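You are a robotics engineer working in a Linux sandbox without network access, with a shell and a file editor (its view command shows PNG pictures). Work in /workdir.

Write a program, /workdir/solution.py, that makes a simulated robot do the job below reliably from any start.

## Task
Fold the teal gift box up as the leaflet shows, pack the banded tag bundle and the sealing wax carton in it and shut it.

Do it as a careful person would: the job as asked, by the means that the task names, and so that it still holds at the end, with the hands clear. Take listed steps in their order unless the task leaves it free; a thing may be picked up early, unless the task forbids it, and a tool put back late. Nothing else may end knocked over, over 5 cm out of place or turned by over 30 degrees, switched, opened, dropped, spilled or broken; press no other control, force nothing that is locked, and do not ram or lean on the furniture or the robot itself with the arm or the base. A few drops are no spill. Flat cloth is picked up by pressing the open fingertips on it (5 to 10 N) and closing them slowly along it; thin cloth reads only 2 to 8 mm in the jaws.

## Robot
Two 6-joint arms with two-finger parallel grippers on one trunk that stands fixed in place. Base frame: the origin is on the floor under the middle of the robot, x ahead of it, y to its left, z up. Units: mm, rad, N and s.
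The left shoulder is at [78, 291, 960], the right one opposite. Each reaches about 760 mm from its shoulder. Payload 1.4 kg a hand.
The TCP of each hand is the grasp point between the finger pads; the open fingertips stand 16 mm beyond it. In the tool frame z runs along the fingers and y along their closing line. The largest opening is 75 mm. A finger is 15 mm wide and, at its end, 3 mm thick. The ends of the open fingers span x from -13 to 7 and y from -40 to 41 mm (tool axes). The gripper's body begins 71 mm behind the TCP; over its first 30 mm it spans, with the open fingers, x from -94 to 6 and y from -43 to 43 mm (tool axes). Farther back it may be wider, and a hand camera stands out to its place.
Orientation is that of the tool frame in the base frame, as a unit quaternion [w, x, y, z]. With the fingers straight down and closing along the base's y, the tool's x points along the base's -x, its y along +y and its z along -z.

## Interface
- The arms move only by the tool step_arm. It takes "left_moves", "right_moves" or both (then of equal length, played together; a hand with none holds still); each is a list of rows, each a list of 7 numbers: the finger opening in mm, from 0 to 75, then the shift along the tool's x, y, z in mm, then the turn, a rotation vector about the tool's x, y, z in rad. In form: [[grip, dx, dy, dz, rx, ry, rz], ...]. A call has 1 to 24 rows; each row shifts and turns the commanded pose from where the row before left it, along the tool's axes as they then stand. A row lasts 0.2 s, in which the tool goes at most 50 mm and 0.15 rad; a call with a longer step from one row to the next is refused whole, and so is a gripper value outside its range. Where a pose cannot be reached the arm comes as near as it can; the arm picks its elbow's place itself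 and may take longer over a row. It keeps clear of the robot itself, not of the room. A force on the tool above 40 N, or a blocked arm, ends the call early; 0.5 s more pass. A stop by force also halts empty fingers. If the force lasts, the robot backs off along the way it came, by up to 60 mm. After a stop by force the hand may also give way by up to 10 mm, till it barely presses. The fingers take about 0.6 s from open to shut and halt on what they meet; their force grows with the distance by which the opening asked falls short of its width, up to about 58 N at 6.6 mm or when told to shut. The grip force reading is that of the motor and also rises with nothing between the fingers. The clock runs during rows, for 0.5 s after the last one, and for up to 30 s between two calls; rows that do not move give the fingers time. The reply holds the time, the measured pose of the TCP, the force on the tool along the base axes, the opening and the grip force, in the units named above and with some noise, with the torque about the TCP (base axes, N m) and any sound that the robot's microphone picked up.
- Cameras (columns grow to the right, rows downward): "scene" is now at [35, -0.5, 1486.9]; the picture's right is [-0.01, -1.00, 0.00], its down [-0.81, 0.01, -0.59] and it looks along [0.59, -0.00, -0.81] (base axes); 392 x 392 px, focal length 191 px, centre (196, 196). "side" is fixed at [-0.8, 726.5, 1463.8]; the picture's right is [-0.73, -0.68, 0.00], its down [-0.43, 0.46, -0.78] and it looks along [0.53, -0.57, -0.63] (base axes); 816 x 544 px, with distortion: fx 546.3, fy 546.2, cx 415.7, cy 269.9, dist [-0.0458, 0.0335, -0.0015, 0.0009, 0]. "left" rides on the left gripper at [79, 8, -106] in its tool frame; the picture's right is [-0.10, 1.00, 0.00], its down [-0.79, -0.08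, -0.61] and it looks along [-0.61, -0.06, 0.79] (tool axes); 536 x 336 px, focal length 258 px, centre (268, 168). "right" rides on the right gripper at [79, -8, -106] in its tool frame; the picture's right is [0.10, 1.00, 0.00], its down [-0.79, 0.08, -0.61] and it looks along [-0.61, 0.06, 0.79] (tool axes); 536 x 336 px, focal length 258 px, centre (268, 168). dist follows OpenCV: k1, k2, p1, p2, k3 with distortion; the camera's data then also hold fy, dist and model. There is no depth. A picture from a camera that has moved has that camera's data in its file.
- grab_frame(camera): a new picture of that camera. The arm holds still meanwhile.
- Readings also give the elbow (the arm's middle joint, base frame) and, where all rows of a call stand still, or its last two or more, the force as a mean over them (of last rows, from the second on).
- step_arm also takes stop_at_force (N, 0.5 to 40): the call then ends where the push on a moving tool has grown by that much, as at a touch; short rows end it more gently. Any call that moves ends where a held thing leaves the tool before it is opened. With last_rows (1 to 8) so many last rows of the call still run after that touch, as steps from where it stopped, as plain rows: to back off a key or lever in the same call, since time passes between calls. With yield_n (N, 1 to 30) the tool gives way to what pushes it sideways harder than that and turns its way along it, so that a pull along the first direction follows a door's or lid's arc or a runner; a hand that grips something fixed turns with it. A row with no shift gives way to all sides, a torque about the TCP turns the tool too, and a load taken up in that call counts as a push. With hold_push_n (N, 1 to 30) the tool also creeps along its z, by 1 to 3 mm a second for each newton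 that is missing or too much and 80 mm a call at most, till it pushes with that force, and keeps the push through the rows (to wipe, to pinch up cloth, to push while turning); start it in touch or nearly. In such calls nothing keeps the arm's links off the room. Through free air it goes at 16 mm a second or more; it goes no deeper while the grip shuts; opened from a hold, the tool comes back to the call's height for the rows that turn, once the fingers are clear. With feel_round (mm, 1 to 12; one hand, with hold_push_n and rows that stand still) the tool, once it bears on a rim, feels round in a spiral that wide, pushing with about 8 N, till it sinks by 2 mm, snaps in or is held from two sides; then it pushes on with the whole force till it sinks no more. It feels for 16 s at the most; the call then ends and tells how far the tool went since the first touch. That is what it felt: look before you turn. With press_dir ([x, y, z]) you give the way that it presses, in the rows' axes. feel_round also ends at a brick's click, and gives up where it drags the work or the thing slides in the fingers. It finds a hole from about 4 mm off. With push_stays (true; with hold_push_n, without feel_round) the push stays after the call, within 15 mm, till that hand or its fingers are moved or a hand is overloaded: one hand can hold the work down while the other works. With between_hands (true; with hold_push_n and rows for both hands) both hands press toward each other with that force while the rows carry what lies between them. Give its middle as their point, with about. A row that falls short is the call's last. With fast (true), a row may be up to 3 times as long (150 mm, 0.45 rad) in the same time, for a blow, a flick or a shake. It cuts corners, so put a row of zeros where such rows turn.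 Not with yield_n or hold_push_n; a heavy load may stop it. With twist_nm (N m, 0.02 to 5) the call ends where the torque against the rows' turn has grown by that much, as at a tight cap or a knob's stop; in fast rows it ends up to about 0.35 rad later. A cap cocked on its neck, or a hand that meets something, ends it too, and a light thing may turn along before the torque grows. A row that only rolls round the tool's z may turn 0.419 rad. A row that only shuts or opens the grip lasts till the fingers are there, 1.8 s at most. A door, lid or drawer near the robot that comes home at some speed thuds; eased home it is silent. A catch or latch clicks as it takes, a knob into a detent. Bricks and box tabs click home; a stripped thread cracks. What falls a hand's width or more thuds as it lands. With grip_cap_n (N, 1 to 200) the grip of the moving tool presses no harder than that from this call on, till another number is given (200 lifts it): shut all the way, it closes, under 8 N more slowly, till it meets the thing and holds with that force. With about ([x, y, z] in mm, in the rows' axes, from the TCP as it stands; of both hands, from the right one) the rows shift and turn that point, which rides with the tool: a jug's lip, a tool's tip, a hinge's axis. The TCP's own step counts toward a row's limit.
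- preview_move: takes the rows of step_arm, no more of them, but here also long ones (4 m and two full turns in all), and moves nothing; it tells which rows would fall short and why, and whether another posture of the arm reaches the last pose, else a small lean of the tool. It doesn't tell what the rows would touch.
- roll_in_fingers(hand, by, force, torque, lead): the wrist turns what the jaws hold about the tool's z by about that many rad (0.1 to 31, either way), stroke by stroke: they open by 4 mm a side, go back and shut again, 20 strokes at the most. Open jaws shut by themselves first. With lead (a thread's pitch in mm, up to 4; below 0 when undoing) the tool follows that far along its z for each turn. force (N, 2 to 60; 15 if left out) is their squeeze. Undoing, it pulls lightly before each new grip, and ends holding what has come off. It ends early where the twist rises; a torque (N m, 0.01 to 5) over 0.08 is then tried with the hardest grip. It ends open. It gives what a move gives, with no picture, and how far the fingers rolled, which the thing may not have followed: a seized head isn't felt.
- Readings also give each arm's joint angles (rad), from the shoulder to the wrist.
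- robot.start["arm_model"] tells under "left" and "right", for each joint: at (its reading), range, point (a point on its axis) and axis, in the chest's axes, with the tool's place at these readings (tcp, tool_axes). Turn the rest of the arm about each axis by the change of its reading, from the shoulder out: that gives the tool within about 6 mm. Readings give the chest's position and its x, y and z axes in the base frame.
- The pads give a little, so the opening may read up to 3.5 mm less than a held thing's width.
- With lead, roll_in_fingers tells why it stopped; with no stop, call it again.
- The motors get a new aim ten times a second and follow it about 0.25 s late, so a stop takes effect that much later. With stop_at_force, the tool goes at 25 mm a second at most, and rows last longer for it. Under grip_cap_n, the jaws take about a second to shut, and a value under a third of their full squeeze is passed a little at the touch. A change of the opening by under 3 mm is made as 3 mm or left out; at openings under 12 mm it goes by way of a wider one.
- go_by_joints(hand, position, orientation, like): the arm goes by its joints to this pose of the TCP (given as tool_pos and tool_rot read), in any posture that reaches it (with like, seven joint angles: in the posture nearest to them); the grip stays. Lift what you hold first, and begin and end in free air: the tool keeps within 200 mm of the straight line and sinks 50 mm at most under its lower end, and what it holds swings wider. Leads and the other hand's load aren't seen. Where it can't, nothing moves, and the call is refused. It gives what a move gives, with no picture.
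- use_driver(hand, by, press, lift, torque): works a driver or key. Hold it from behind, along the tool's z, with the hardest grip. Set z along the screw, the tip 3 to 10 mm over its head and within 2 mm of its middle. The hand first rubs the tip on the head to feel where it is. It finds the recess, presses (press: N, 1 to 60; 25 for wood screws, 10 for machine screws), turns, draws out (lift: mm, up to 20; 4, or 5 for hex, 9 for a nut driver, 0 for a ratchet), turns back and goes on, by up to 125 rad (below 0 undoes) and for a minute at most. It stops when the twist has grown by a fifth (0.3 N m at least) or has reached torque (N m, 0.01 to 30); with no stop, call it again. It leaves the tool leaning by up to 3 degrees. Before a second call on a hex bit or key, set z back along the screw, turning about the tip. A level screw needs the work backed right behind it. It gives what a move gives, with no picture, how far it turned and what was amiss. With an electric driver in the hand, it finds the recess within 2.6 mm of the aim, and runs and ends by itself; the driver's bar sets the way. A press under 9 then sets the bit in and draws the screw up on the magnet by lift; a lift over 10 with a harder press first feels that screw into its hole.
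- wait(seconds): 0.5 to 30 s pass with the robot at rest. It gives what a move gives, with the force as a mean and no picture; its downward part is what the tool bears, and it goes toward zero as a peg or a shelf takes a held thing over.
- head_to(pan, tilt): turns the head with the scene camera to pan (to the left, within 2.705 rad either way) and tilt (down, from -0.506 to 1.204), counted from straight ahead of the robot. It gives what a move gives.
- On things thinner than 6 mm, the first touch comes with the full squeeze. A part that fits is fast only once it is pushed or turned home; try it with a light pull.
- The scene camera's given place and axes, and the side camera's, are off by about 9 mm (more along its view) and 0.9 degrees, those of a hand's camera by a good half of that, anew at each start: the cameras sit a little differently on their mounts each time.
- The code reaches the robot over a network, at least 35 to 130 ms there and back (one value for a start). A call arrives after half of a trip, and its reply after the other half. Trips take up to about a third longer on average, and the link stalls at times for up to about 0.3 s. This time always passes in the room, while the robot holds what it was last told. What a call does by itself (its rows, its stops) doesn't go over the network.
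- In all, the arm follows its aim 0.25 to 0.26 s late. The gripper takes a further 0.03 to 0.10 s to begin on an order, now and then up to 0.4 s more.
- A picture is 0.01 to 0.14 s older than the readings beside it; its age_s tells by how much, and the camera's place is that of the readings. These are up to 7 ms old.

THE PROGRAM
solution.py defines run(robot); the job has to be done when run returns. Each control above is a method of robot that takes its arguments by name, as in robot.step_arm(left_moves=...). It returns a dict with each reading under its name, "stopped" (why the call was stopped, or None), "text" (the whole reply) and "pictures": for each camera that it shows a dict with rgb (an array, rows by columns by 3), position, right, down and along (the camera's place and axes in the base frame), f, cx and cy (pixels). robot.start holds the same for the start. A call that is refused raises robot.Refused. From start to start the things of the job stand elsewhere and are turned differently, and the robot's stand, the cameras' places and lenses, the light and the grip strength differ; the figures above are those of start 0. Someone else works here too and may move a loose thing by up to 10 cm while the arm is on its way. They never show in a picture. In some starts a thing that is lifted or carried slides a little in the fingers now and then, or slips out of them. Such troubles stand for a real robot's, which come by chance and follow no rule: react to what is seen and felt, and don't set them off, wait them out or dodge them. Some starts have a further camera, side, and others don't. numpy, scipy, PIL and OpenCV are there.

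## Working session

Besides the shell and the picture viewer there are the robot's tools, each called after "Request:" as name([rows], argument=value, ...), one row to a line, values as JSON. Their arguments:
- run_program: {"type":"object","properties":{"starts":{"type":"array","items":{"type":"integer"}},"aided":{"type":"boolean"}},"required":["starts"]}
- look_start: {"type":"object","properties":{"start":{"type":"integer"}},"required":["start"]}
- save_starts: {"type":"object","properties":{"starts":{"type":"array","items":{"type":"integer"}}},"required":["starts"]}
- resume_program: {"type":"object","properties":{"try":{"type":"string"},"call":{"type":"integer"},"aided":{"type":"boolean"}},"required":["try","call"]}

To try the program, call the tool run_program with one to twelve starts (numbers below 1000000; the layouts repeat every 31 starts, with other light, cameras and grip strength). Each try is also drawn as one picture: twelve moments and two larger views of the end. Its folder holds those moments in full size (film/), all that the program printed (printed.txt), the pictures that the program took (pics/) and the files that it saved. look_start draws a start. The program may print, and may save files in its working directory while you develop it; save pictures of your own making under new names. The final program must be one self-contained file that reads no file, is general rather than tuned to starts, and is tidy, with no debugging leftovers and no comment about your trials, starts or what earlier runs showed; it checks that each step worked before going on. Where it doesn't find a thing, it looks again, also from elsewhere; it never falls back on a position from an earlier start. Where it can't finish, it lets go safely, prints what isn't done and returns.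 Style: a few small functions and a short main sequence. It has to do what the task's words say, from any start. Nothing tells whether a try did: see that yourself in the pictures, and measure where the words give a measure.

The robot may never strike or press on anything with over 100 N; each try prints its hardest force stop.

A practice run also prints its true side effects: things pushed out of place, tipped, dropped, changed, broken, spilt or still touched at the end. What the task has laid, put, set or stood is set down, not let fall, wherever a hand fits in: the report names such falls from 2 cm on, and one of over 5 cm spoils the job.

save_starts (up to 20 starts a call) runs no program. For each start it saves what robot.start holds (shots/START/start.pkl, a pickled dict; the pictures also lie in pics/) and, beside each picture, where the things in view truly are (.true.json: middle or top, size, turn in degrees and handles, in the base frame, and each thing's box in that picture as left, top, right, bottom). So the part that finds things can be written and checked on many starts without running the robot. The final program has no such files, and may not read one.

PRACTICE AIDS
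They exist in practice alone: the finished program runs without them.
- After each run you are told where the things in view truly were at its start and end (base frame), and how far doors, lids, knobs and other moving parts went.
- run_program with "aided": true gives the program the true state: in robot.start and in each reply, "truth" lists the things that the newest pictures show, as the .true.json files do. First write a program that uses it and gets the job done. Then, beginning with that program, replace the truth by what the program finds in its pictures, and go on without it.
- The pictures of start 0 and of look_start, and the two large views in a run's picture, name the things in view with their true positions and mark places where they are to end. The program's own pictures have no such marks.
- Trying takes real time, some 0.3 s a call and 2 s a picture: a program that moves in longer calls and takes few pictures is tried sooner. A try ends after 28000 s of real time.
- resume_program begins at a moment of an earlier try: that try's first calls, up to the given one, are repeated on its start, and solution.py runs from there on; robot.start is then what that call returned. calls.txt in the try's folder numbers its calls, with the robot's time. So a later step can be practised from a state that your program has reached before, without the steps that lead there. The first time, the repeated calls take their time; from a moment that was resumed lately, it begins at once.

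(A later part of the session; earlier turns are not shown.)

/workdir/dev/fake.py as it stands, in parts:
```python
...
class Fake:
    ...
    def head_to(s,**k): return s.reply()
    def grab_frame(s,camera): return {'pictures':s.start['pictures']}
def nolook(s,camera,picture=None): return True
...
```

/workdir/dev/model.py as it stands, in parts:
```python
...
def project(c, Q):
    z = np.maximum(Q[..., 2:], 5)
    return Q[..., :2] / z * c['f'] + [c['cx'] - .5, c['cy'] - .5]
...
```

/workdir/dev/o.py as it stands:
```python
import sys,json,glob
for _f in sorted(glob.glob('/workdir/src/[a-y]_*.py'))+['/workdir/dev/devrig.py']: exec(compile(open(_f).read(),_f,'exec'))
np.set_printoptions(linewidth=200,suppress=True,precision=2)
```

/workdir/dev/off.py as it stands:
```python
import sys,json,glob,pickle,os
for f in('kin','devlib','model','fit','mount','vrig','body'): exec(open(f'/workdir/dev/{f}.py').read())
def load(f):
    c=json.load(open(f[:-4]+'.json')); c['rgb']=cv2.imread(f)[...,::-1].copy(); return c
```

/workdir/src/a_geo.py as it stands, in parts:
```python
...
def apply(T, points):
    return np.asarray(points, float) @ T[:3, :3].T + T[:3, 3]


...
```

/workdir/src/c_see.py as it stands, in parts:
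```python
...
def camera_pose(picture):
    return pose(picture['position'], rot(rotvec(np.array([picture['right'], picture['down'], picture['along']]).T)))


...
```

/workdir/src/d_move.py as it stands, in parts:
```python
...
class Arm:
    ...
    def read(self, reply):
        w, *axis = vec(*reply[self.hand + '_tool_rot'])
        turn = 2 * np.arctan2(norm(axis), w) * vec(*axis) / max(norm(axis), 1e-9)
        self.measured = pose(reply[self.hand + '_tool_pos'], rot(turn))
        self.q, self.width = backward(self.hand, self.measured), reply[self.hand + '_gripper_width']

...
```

View /workdir/v/s1.png

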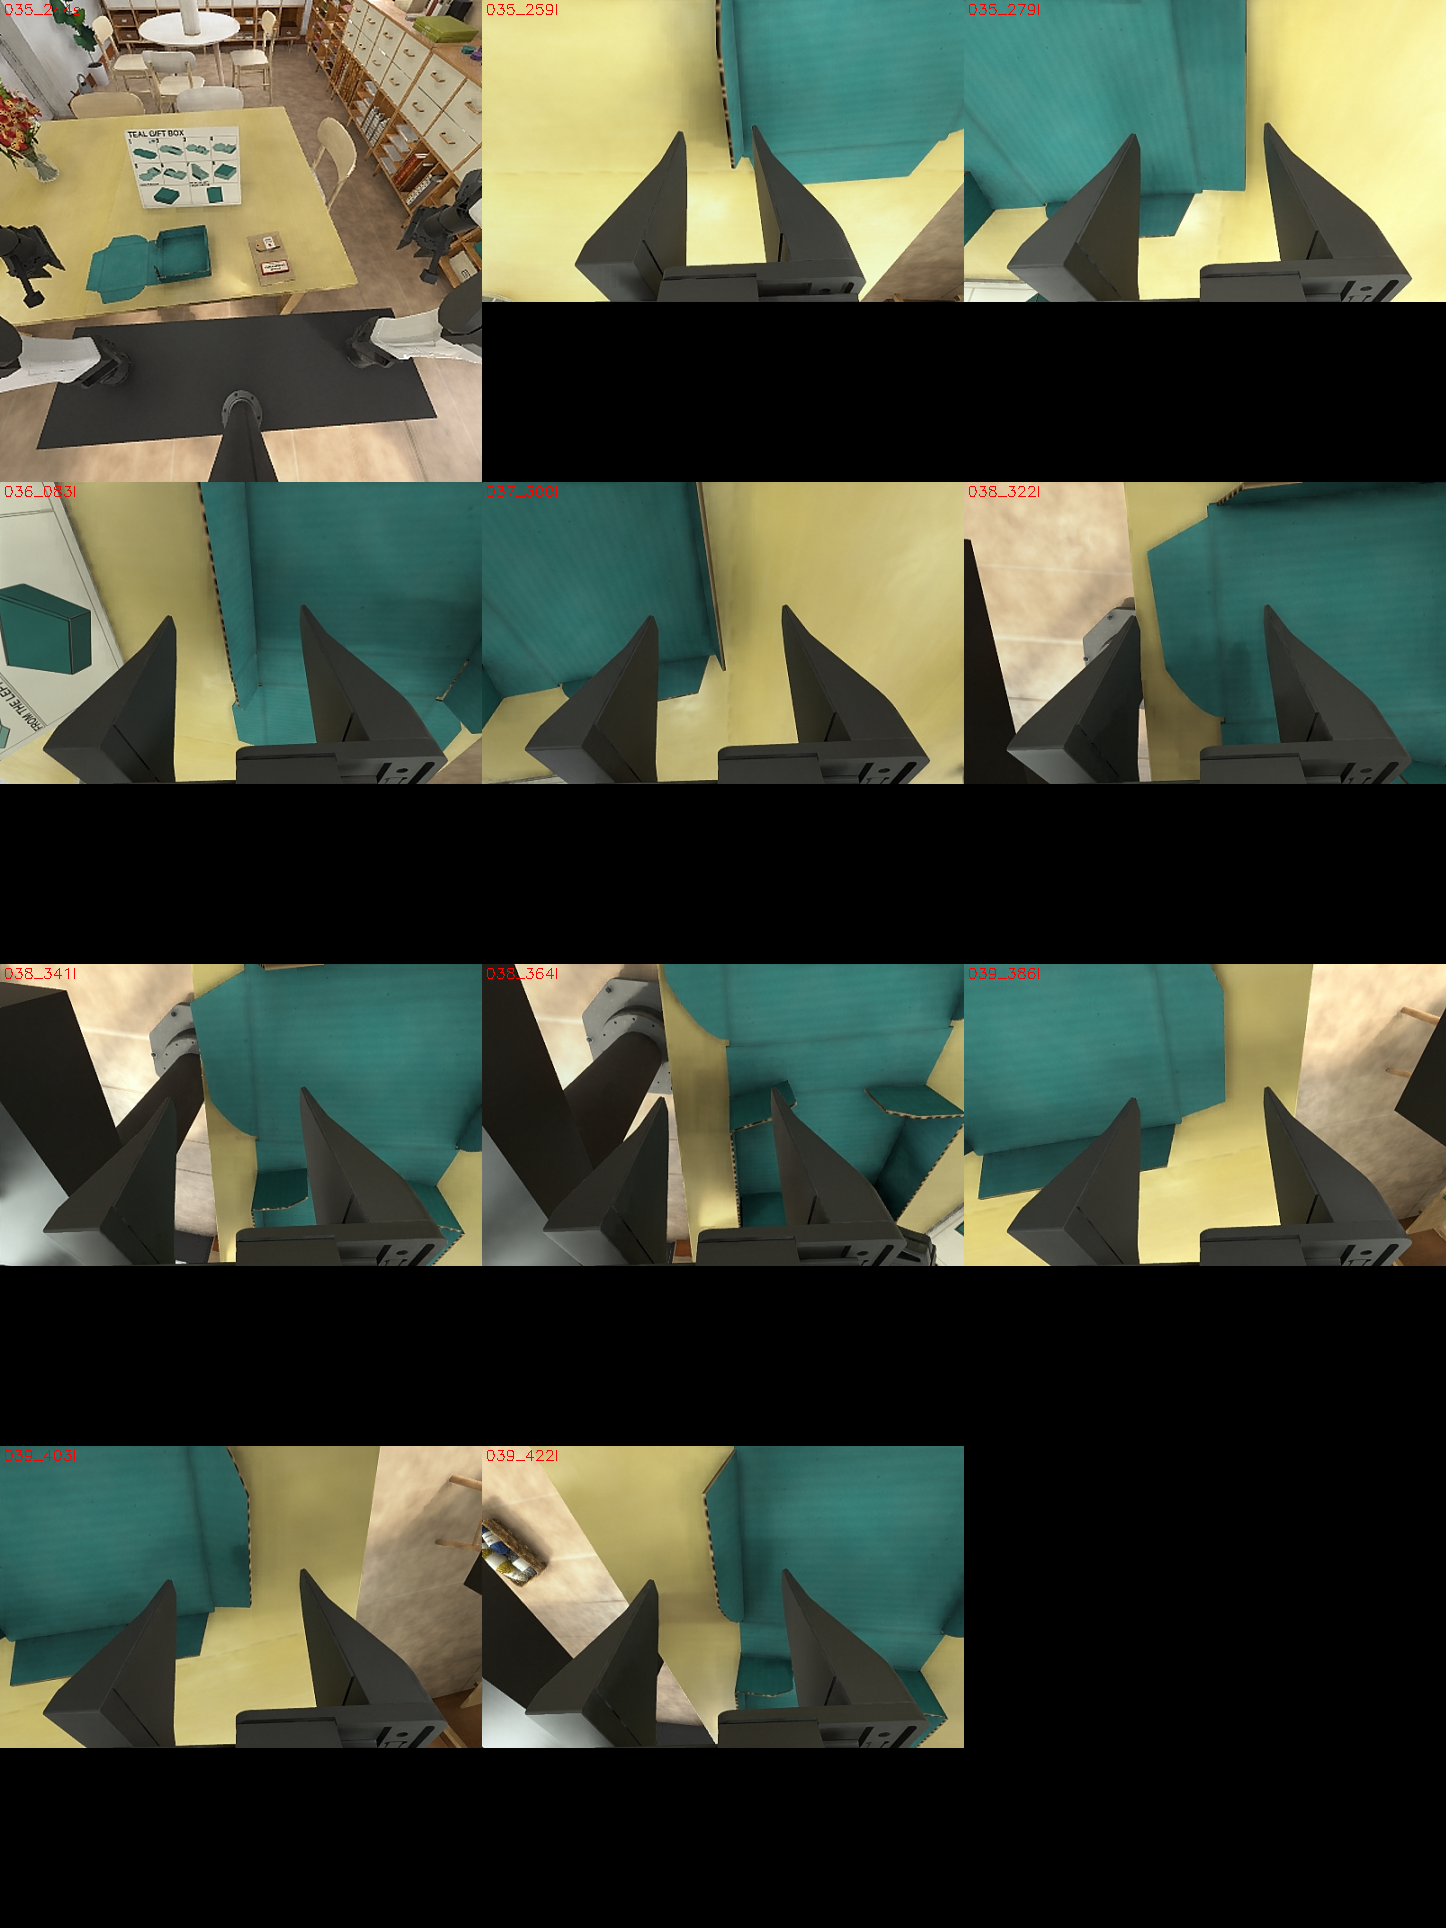

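```bash
cd /workdir; cat dev/edge.py; python3 - <<'EOF'
import cv2,numpy as np,pickle
exec(open('dev/o.py').read())
ims=[]
for s in (0,14,23,16,10,20,6,4,19,25,27,28,17,5,24,21):
    st=pickle.load(open(f'shots/{s}/start.pkl','rb')); p=st['pictures']['scene']; T=inv(camera_pose(p))
    ys,xs=np.meshgrid(np.arange(750,-600,-3.75),np.arange(950,100,-3.75))
    px=project(p,apply(T,np.c_[xs.ravel(),ys.ravel(),np.full(xs.size,750)])).reshape(*xs.shape,2).astype(np.float32)
    im=cv2.remap(p['rgb'][...,::-1],px[...,0],px[...,1],cv2.INTER_CUBIC); cv2.putText(im,str(s),(3,14),0,.5,(0,0,255),1); ims.append(im)
cv2.imwrite('v/s1.png',np.vstack([np.hstack(ims[i:i+4]) for i in range(0,16,4)]))
EOF
```

```text
from off import *
out={}
for s in range(31):
    c=load(f'../shots/{s}/pics/000_scene.png'); T={}
    for f in glob.glob(f'../shots/{s}/pics/*.true.json'):
        for t in json.load(open(f))['things']: T[t['name']]=t
    k=2.; ys,xs=np.meshgrid(np.arange(500,-350,-k),np.arange(900,100,-k)); P=np.dstack([xs,ys,xs*0+750])
    x=project(c,app(inv(cam_pose(c)),P.reshape(-1,3))).reshape(*xs.shape,2).astype(np.float32)
    im=cv2.remap(c['rgb'],x[...,0],x[...,1],cv2.INTER_LINEAR).astype(float)
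    yel=(im[...,1]-im[...,2]>.2*im[...,1])&(im[...,1]>.8*im[...,0])&(im[...,0]>.92*im[...,1])&(im[...,1]>110)
    pts=np.array([(ys[0,j],xs[np.nonzero(yel[:,j])[0].max(),0]) for j in range(yel.shape[1]) if yel[:,j].any()])
    best=max(((abs(pts[:,1]-(a+b*pts[:,0]))<4).sum(),a,b) for a in range(150,420,2) for b in np.arange(-.25,.25,.01))
    wh=(abs(im[...,1]-im[...,2])<.17*im[...,1])&(im[...,1]>130)&(xs>480)&(ys>0)&(im[...,0]>.85*im[...,1]); wh=cv2.morphologyEx(wh.astype(np.uint8),cv2.MORPH_OPEN,np.ones((5,5)))>0
    b=T['teal gift box']; i1,i2=A(*T['banded tag bundle']['centre'][:2]),A(*T['sealing wax carton']['centre'][:2])
    out[s]=dict(box=(*b['centre'][:2],b['yaw']),edge=best[1:],items=(i1,i2),yaws=(T['banded tag bundle']['yaw'],T['sealing wax carton']['yaw']),leaf=xs[wh].min() if wh.any() else 0)
    print(s,out[s]['box'],'edge',best[1],round(best[2],2),'leaf',out[s]['leaf'],'board',fmt((i1+i2)/2,0),end=' | ' if s%2==0 else '\n')
pickle.dump(out,open('../v/layouts.pkl','wb'))
```

View /workdir/v/s1.png

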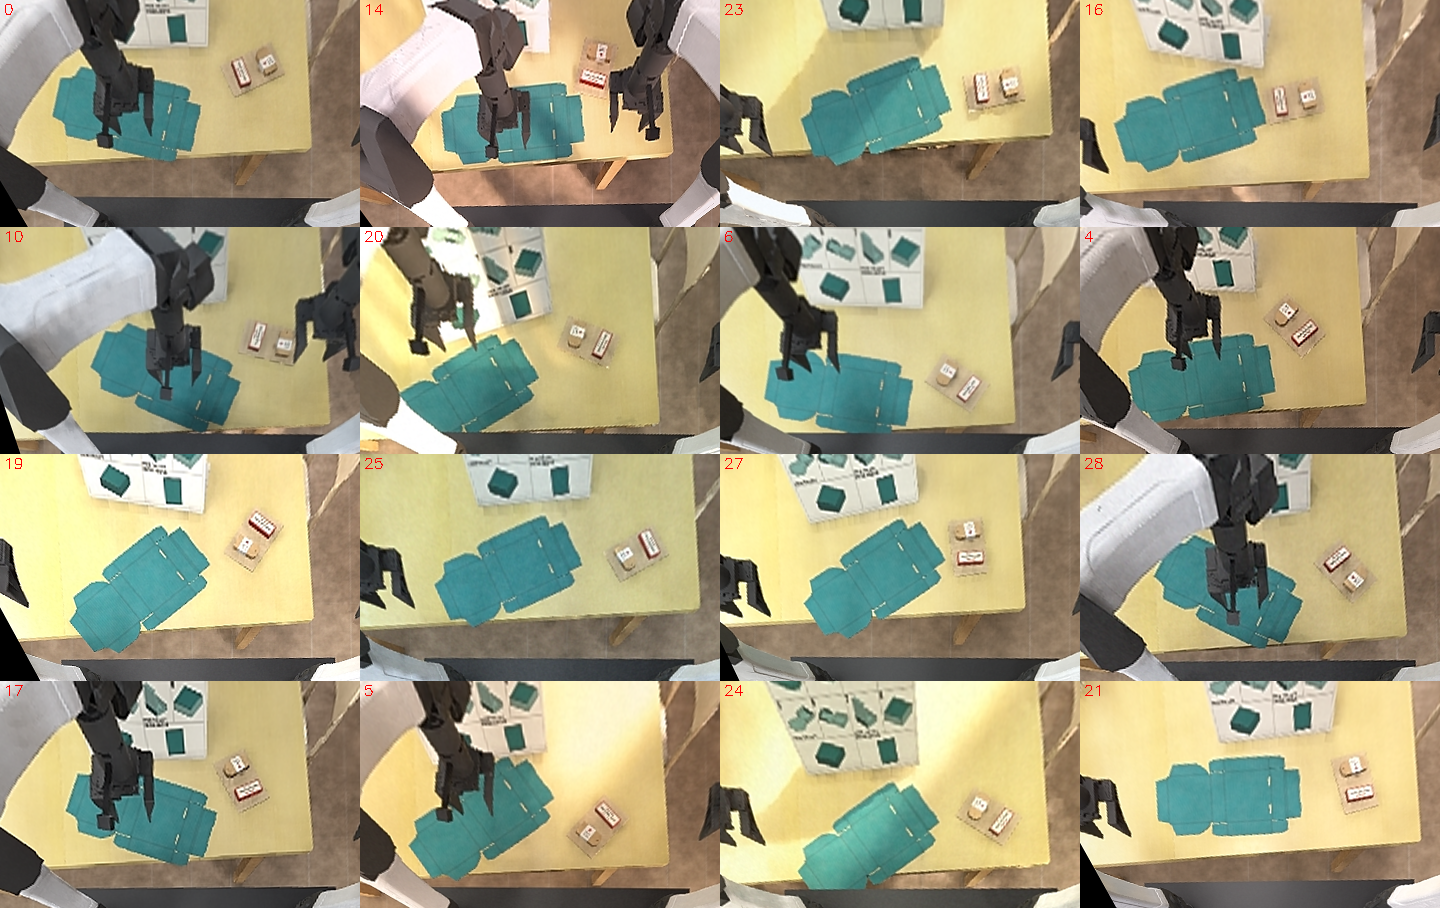

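```bash
cd /workdir; ls; ls src dev v | head -150; wc -l src/*.py dev/*.py
```

```text
__pycache__
dev
pics
runs
shots
solution.py
src
start0
v
dev:
an3.py
an3b.py
an3c.py
an4.py
avg.py
b.sh
body.py
body2.py
body3.py
body4.py
build.sh
devlib.py
devrig.py
dump.py
e1.py
e10.py
e11.py
e2.py
e3.py
e4.py
e5.py
e6.py
e7.py
e8.py
e9.py
edge.py
fake.py
fing.py
fit.py
kin.py
lay.py
model.py
mount.py
o.py
off.py
ops0.py
ops1.py
ops2.py
ops3.py
ops4.py
raw.py
reach1.py
sheet.py
t1.py
vrig.py
x1.py
x2.py
x3.py
x_tuck.py

src:
a_geo.py
b_box.py
c_see.py
d_move.py

v:
a.png
avg.npy
b.png
blank.png
cal.pkl
lay0.png
lay1.png
layouts.pkl
leaf.png
out.png
roll.png
s1.png
scenes0.png
scenes1.png
   174 src/a_geo.py
    87 src/b_box.py
   211 src/c_see.py
   244 src/d_move.py
    15 dev/an3.py
    21 dev/an3b.py
    26 dev/an3c.py
    16 dev/an4.py
    36 dev/avg.py
    17 dev/body.py
    27 dev/body2.py
    14 dev/body3.py
    12 dev/body4.py
    52 dev/devlib.py
    85 dev/devrig.py
     3 dev/dump.py
    16 dev/e1.py
    15 dev/e10.py
    15 dev/e11.py
    25 dev/e2.py
    21 dev/e3.py
    25 dev/e4.py
    24 dev/e5.py
    25 dev/e6.py
    29 dev/e7.py
    37 dev/e8.py
    24 dev/e9.py
    17 dev/edge.py
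    36 dev/fake.py
    50 dev/fing.py
    63 dev/fit.py
    42 dev/kin.py
    18 dev/lay.py
    51 dev/model.py
    24 dev/mount.py
     3 dev/o.py
     4 dev/off.py
   113 dev/ops0.py
   117 dev/ops1.py
    70 dev/ops2.py
    90 dev/ops3.py
    39 dev/ops4.py
    19 dev/raw.py
    19 dev/reach1.py
    13 dev/sheet.py
     9 dev/t1.py
    78 dev/vrig.py
    87 dev/x1.py
    27 dev/x2.py
    15 dev/x3.py
    87 dev/x_tuck.py
  2387 total
```

```bash
cd /workdir; cat src/a_geo.py src/b_box.py
```

```text
"""Fold the teal mailer box, pack the tag bundle and the wax carton in it, and shut it.

Lengths are in mm, angles in degrees unless they are joint angles or rotation vectors.
The box's frame lies on the table under the middle of its base: u (x) runs from the near
side to the far side, v (y) from the front wall to the lid, z up.
"""
from functools import lru_cache
from itertools import product

import cv2
import numpy as np
from numpy.linalg import inv, norm
from scipy.ndimage import map_coordinates
from scipy.spatial.distance import cdist

LEFT, RIGHT = 'left', 'right'
HANDS = (LEFT, RIGHT)
OTHER = {LEFT: RIGHT, RIGHT: LEFT}
TABLE = 750.


class Trouble(Exception):
    """A step that could not be done."""


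# ---------------------------------------------------------------- geometry

def vec(*a):
    return np.array(a, float)


def rot(v):
    return cv2.Rodrigues(np.array(v, float))[0]


def rotvec(R):
    return cv2.Rodrigues(np.ascontiguousarray(R))[0].ravel()


def sin(a):
    return np.sin(np.radians(a))


def cos(a):
    return np.cos(np.radians(a))


def pose(p=(0, 0, 0), R=None):
    T = np.eye(4)
    T[:3, 3] = p
    if R is not None:
        T[:3, :3] = R
    return T


def nudge(six):
    return pose(six[:3], rot(six[3:]))


def flat_pose(x, y, yaw, z=TABLE):
    return pose((x, y, z), rot((0, 0, np.radians(yaw))))


def apply(T, points):
    return np.asarray(points, float) @ T[:3, :3].T + T[:3, 3]


def leaning(lean, toward):
    """The turn that swings downward fingers by `lean` toward the heading `toward`."""
    return rot(np.radians(lean) * vec(sin(toward), -cos(toward), 0))


def hand_axes(closing, lean=0, toward=0, pitch=0):
    """Fingers down with the tool's y along the heading `closing`, pitched about that line, then leant."""
    down = rot((0, 0, np.radians(closing - 90))) @ np.diag([-1., 1, -1])
    return leaning(lean, toward) @ down @ rot((0, np.radians(pitch), 0))


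# ---------------------------------------------------------------- the arms

TIP = 16.
LOW = vec(-2.583, -1.536, .035, -1.536, .035, -2.059)
HIGH = vec(3.019, 2.059, 3.054, 1.536, 3.107, 2.059)
SIDE = {LEFT: 1, RIGHT: -1}
SHOULDER = {h: vec(60, 300 * SIDE[h], 960) for h in HANDS}
LINKS = np.array([(20, 0, 0), (0, 0, 264), (-60, 0, 245), (0, 0, 73.9), (0, 0, 0), (44, 0, 166.4)])


def chain(hand, q):
    """The place and axis of each joint, and the tool's pose."""
    axes = np.array([(0, 0, -SIDE[hand]), (0, 1, 0), (0, 1, 0), (0, 1, 0), (-SIDE[hand], 0, 0), (0, 0, -SIDE[hand])], float)
    p, R, places, lines = SHOULDER[hand], np.eye(3), [], []
    for angle, axis, link in zip(q - vec(0, 0, 0, 0, np.pi / 2, 0), axes, LINKS):
        places.append(p)
        lines.append(R @ axis)
        R = R @ rot(angle * axis)
        p = p + R @ link
    return np.array(places), np.array(lines), pose(p, R)


def forward(hand, q):
    return chain(hand, q)[2]


def backward(hand, T):
    """The joint angles for a pose of the tool."""
    w = apply(T, -LINKS[5]) - SHOULDER[hand]
    heading = np.arctan2(w[1], w[0])
    M = rot((0, 0, -heading)) @ T[:3, :3]
    pitch = np.arctan2(M[0, 2], M[2, 2]) % (2 * np.pi)
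    x, z = np.hypot(w[0], w[1]) - 20 - 73.9 * np.sin(pitch), w[2] - 73.9 * np.cos(pitch)
    upper, fore = 264, np.hypot(60, 245)
    bend = np.arccos(np.clip((x * x + z * z - upper ** 2 - fore ** 2) / (2 * upper * fore), -1, 1))
    shoulder = np.arctan2(x, z) - np.arctan2(fore * np.sin(bend), upper + fore * np.cos(bend))
    elbow = bend + np.arctan2(60, 245)
    return vec(-SIDE[hand] * heading, shoulder, elbow, pitch - shoulder - elbow,
               np.pi / 2 + SIDE[hand] * np.arcsin(np.clip(M[1, 2], -1, 1)), -SIDE[hand] * np.arctan2(M[1, 0], M[1, 1]))


def joint_room(q):
    """How far (rad) the joints are from their stops and the arm from being stretched out."""
    return min((q - LOW).min(), (HIGH - q).min(), (q[2] - .5) / 2)


def joint_torques(hand, q, point, force):
    """The torques (N m) with which a point of the tool pushes with that force."""
    places, lines, T = chain(hand, q)
    return np.cross(lines, apply(T, point) - places) @ force / 1000


def weight_torques(hand, q):
    """Roughly what the arm's weight asks of its three pitch joints (N m)."""
    places, lines, T = chain(hand, q)
    masses = [(1.2, (places[1] + places[2]) / 2), (1., (places[2] + places[3]) / 2), (.5, places[4]), (.7, apply(T, (-44, 0, -71)))]
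    return vec(*[-sum(m * np.cross(lines[j], p - places[j])[2] for m, p in masses[j - 1:]) * .00981 for j in (1, 2, 3)])


@lru_cache(None)
def hand_balls(opening, coarse=False):
    """Balls (x, y, z, radius) in the tool's frame that fill the hand and its camera."""
    balls = [(x, y, -86, 17) for x in (-79, -56, -33, -10) for y in (-28, 0, 28)]
    balls += [(-44, 0, z, 33) for z in (-115, -140, -166)] + [(x, 0, -115, 9) for x in range(0, 80, 15)] + [(88, 0, -117, 22)]
    slices = ((14, -7, 3), (8, -12, 4), (0, -18, 5), (-10, -25, 7), (-22, -33, 10), (-35, -42, 16), (-48, -52, 20), (-62, -60, 20))
    for z, rear, thick in slices[::2] if coarse else slices:
        r = thick / 2 + .5
        for x, side in product(np.linspace(rear + r, 7.5 - r, 2 if coarse else max(2, int((7 - rear) / max(thick, 6)) + 1)), (-1, 1)):
            balls.append((x, side * (opening + thick) / 2, z, r))
    return np.array(balls, float)


def moved(T, balls):
    return np.c_[apply(T, balls[:, :3]), balls[:, 3]]


def arm_balls(hand, q, opening, coarse=True):
    """Balls in the base frame that fill the whole arm: 7 for the upper arm, 9 for forearm and wrist, then the hand."""
    places, lines, T = chain(hand, q)
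    along = (places[3] - places[2]) / norm(places[3] - places[2])
    elbow = places[2] + 36 * along + 50 * np.cross(along, lines[2])
    links = [(*(a + (b - a) * t), 37) for a, b in ((places[1], places[2]), (elbow, places[3])) for t in np.linspace(0, 1, 7)]
    motor = places[4] + 40 * np.cross(places[4] - places[3], lines[3]) / 73.9
    return np.vstack([links, (*places[3], 42), (*motor, 36), moved(T, hand_balls(round(opening), coarse))])


def gap(a, b):
    return (cdist(a[:, :3], b[:, :3]) - a[:, None, 3] - b[None, :, 3]).min()


def body_room(hand, balls):
    """By how much an arm keeps more than the needed distance from the robot's platform and from itself."""
    x, y, z, r = balls[14:].T
    platform = norm(np.maximum([x - 156, abs(y) - 412, abs(z - 826) - 34], 0), axis=0) - r
    foot = np.array([(*SHOULDER[hand][:2], z, 45) for z in (880, 920, 960)])
    return min(platform.min() - 22, gap(balls[16:], np.vstack([balls[:7], foot])) - 20)


# ---------------------------------------------------------------- the blank

HALF = 1.4          # half the card's thickness
SET = .53           # the share of a fold that a crease keeps


def mirrored(outline):
    return [(-u, v) for u, v in outline][::-1]


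def make_panels():
    """For each panel: its parent, a point of its crease, the crease's direction and its outline, all lying flat."""
    def both(half):
        return half + mirrored(half)
    panels = {'base': (None, None, None, both([(94, -86.6), (94, 86.6)])),
              'front': ('base', (0, -86.6), (-1, 0), both([(95, -137.6), (95, -86.6)])),
              'top': ('front', (0, -137.6), (-1, 0), both([(91.5, -144.3), (91.5, -137.6)])),
              'inner': ('top', (0, -144.3), (-1, 0), both([(88, -192), (91, -144.3)])),
              'back': ('base', (0, 86.6), (1, 0), both([(94, 86.6), (94, 137.6)])),
              'lid': ('back', (0, 137.6), (1, 0), both([(89.6, 137.6), (89.6, 300.6)])),
              'flap': ('lid', (0, 300.6), (1, 0), both([(85, 300.6), (73, 343)]))}
    ear = [(98, 83.3), (143.3, 83.3), (143.3, 121), (133.5, 141.3), (98, 141.3)]
    wing = [(89.6, 144), (101, 148), (113, 159), (124, 175), (132.5, 192), (132.5, 277), (89.6, 294)]
    for side, s, put in (('far', 1, list), ('near', -1, mirrored)):
        panels[side] = ('base', (94 * s, 0), (0, -s), put([(94, -83.3), (145.2, -83.3), (145.2, 83.3), (94, 83.3)]))
        panels[side + ' front ear'] = (side, (0, -83.3), (-1, 0), put([(u, -v) for u, v in ear][::-1]))
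        panels[side + ' back ear'] = (side, (0, 83.3), (1, 0), put(ear))
        panels[side + ' wing'] = ('lid', (89.6 * s, 0), (0, -s), put(wing))
        panels[side + ' tab'] = ('inner', (0, -192), (-1, 0), put([(35, -195), (66, -195), (67.5, -192), (33.5, -192)]))
    return panels


PANELS = make_panels()
CREASES = [name for name in PANELS if name != 'base' and 'tab' not in name]


def panel_frames(angles):
    """For each panel the pose that takes its flat outline (at z = 0) to its place in the box's frame."""
    frames = {'base': pose((0, 0, HALF))}
    for name, (parent, point, axis, _) in PANELS.items():
        if parent:
            R, p = rot(np.radians(angles.get(name, 0)) * vec(*axis, 0)), vec(*point, 0)
            frames[name] = frames[parent] @ pose(p - R @ p, R)
    return frames


def lineage(name):
    return [] if name == 'base' else [name] + lineage(PANELS[name][0])


def rim_samples(outline, step=5):
    """Points (u, v) along an outline, each with the outline's direction there."""
    corners, samples = np.array(outline, float), []
    for a, b in zip(corners, np.roll(corners, -1, 0)):
        n = int(round(norm(b - a) / step))
        samples += [(*(a + (b - a) * (i + .5) / n), *((b - a) / norm(b - a))) for i in range(n)]
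    return np.array(samples)


RIMS = {name: rim_samples(panel[3]) for name, panel in PANELS.items()}


def raised(points, z=0.):
    return np.c_[np.asarray(points, float)[:, :2], np.full(len(points), z)]


def edge_lines(outline):
    corners = np.array(outline, float)
    runs = np.roll(corners, -1, 0) - corners
    normals = np.c_[runs[:, 1], -runs[:, 0]] / norm(runs, axis=1)[:, None]
    return normals.T, (corners * normals).sum(1)


EDGES = {name: edge_lines(panel[3]) for name, panel in PANELS.items()}


def panel_gap(balls, frames, name):
    """The distance between some balls and a panel, in the box's frame."""
    local, (normals, levels) = (balls[:, :3] - frames[name][:3, 3]) @ frames[name][:3, :3], EDGES[name]
    beside = np.maximum((local[:, :2] @ normals - levels).max(1), 0)
    return (np.hypot(beside, np.maximum(abs(local[:, 2]) - HALF, 0)) - balls[:, 3]).min()


def box_gap(balls, frames, skip=()):
    return min(panel_gap(balls, frames, name) for name in ('base', *CREASES) if name not in skip)
```

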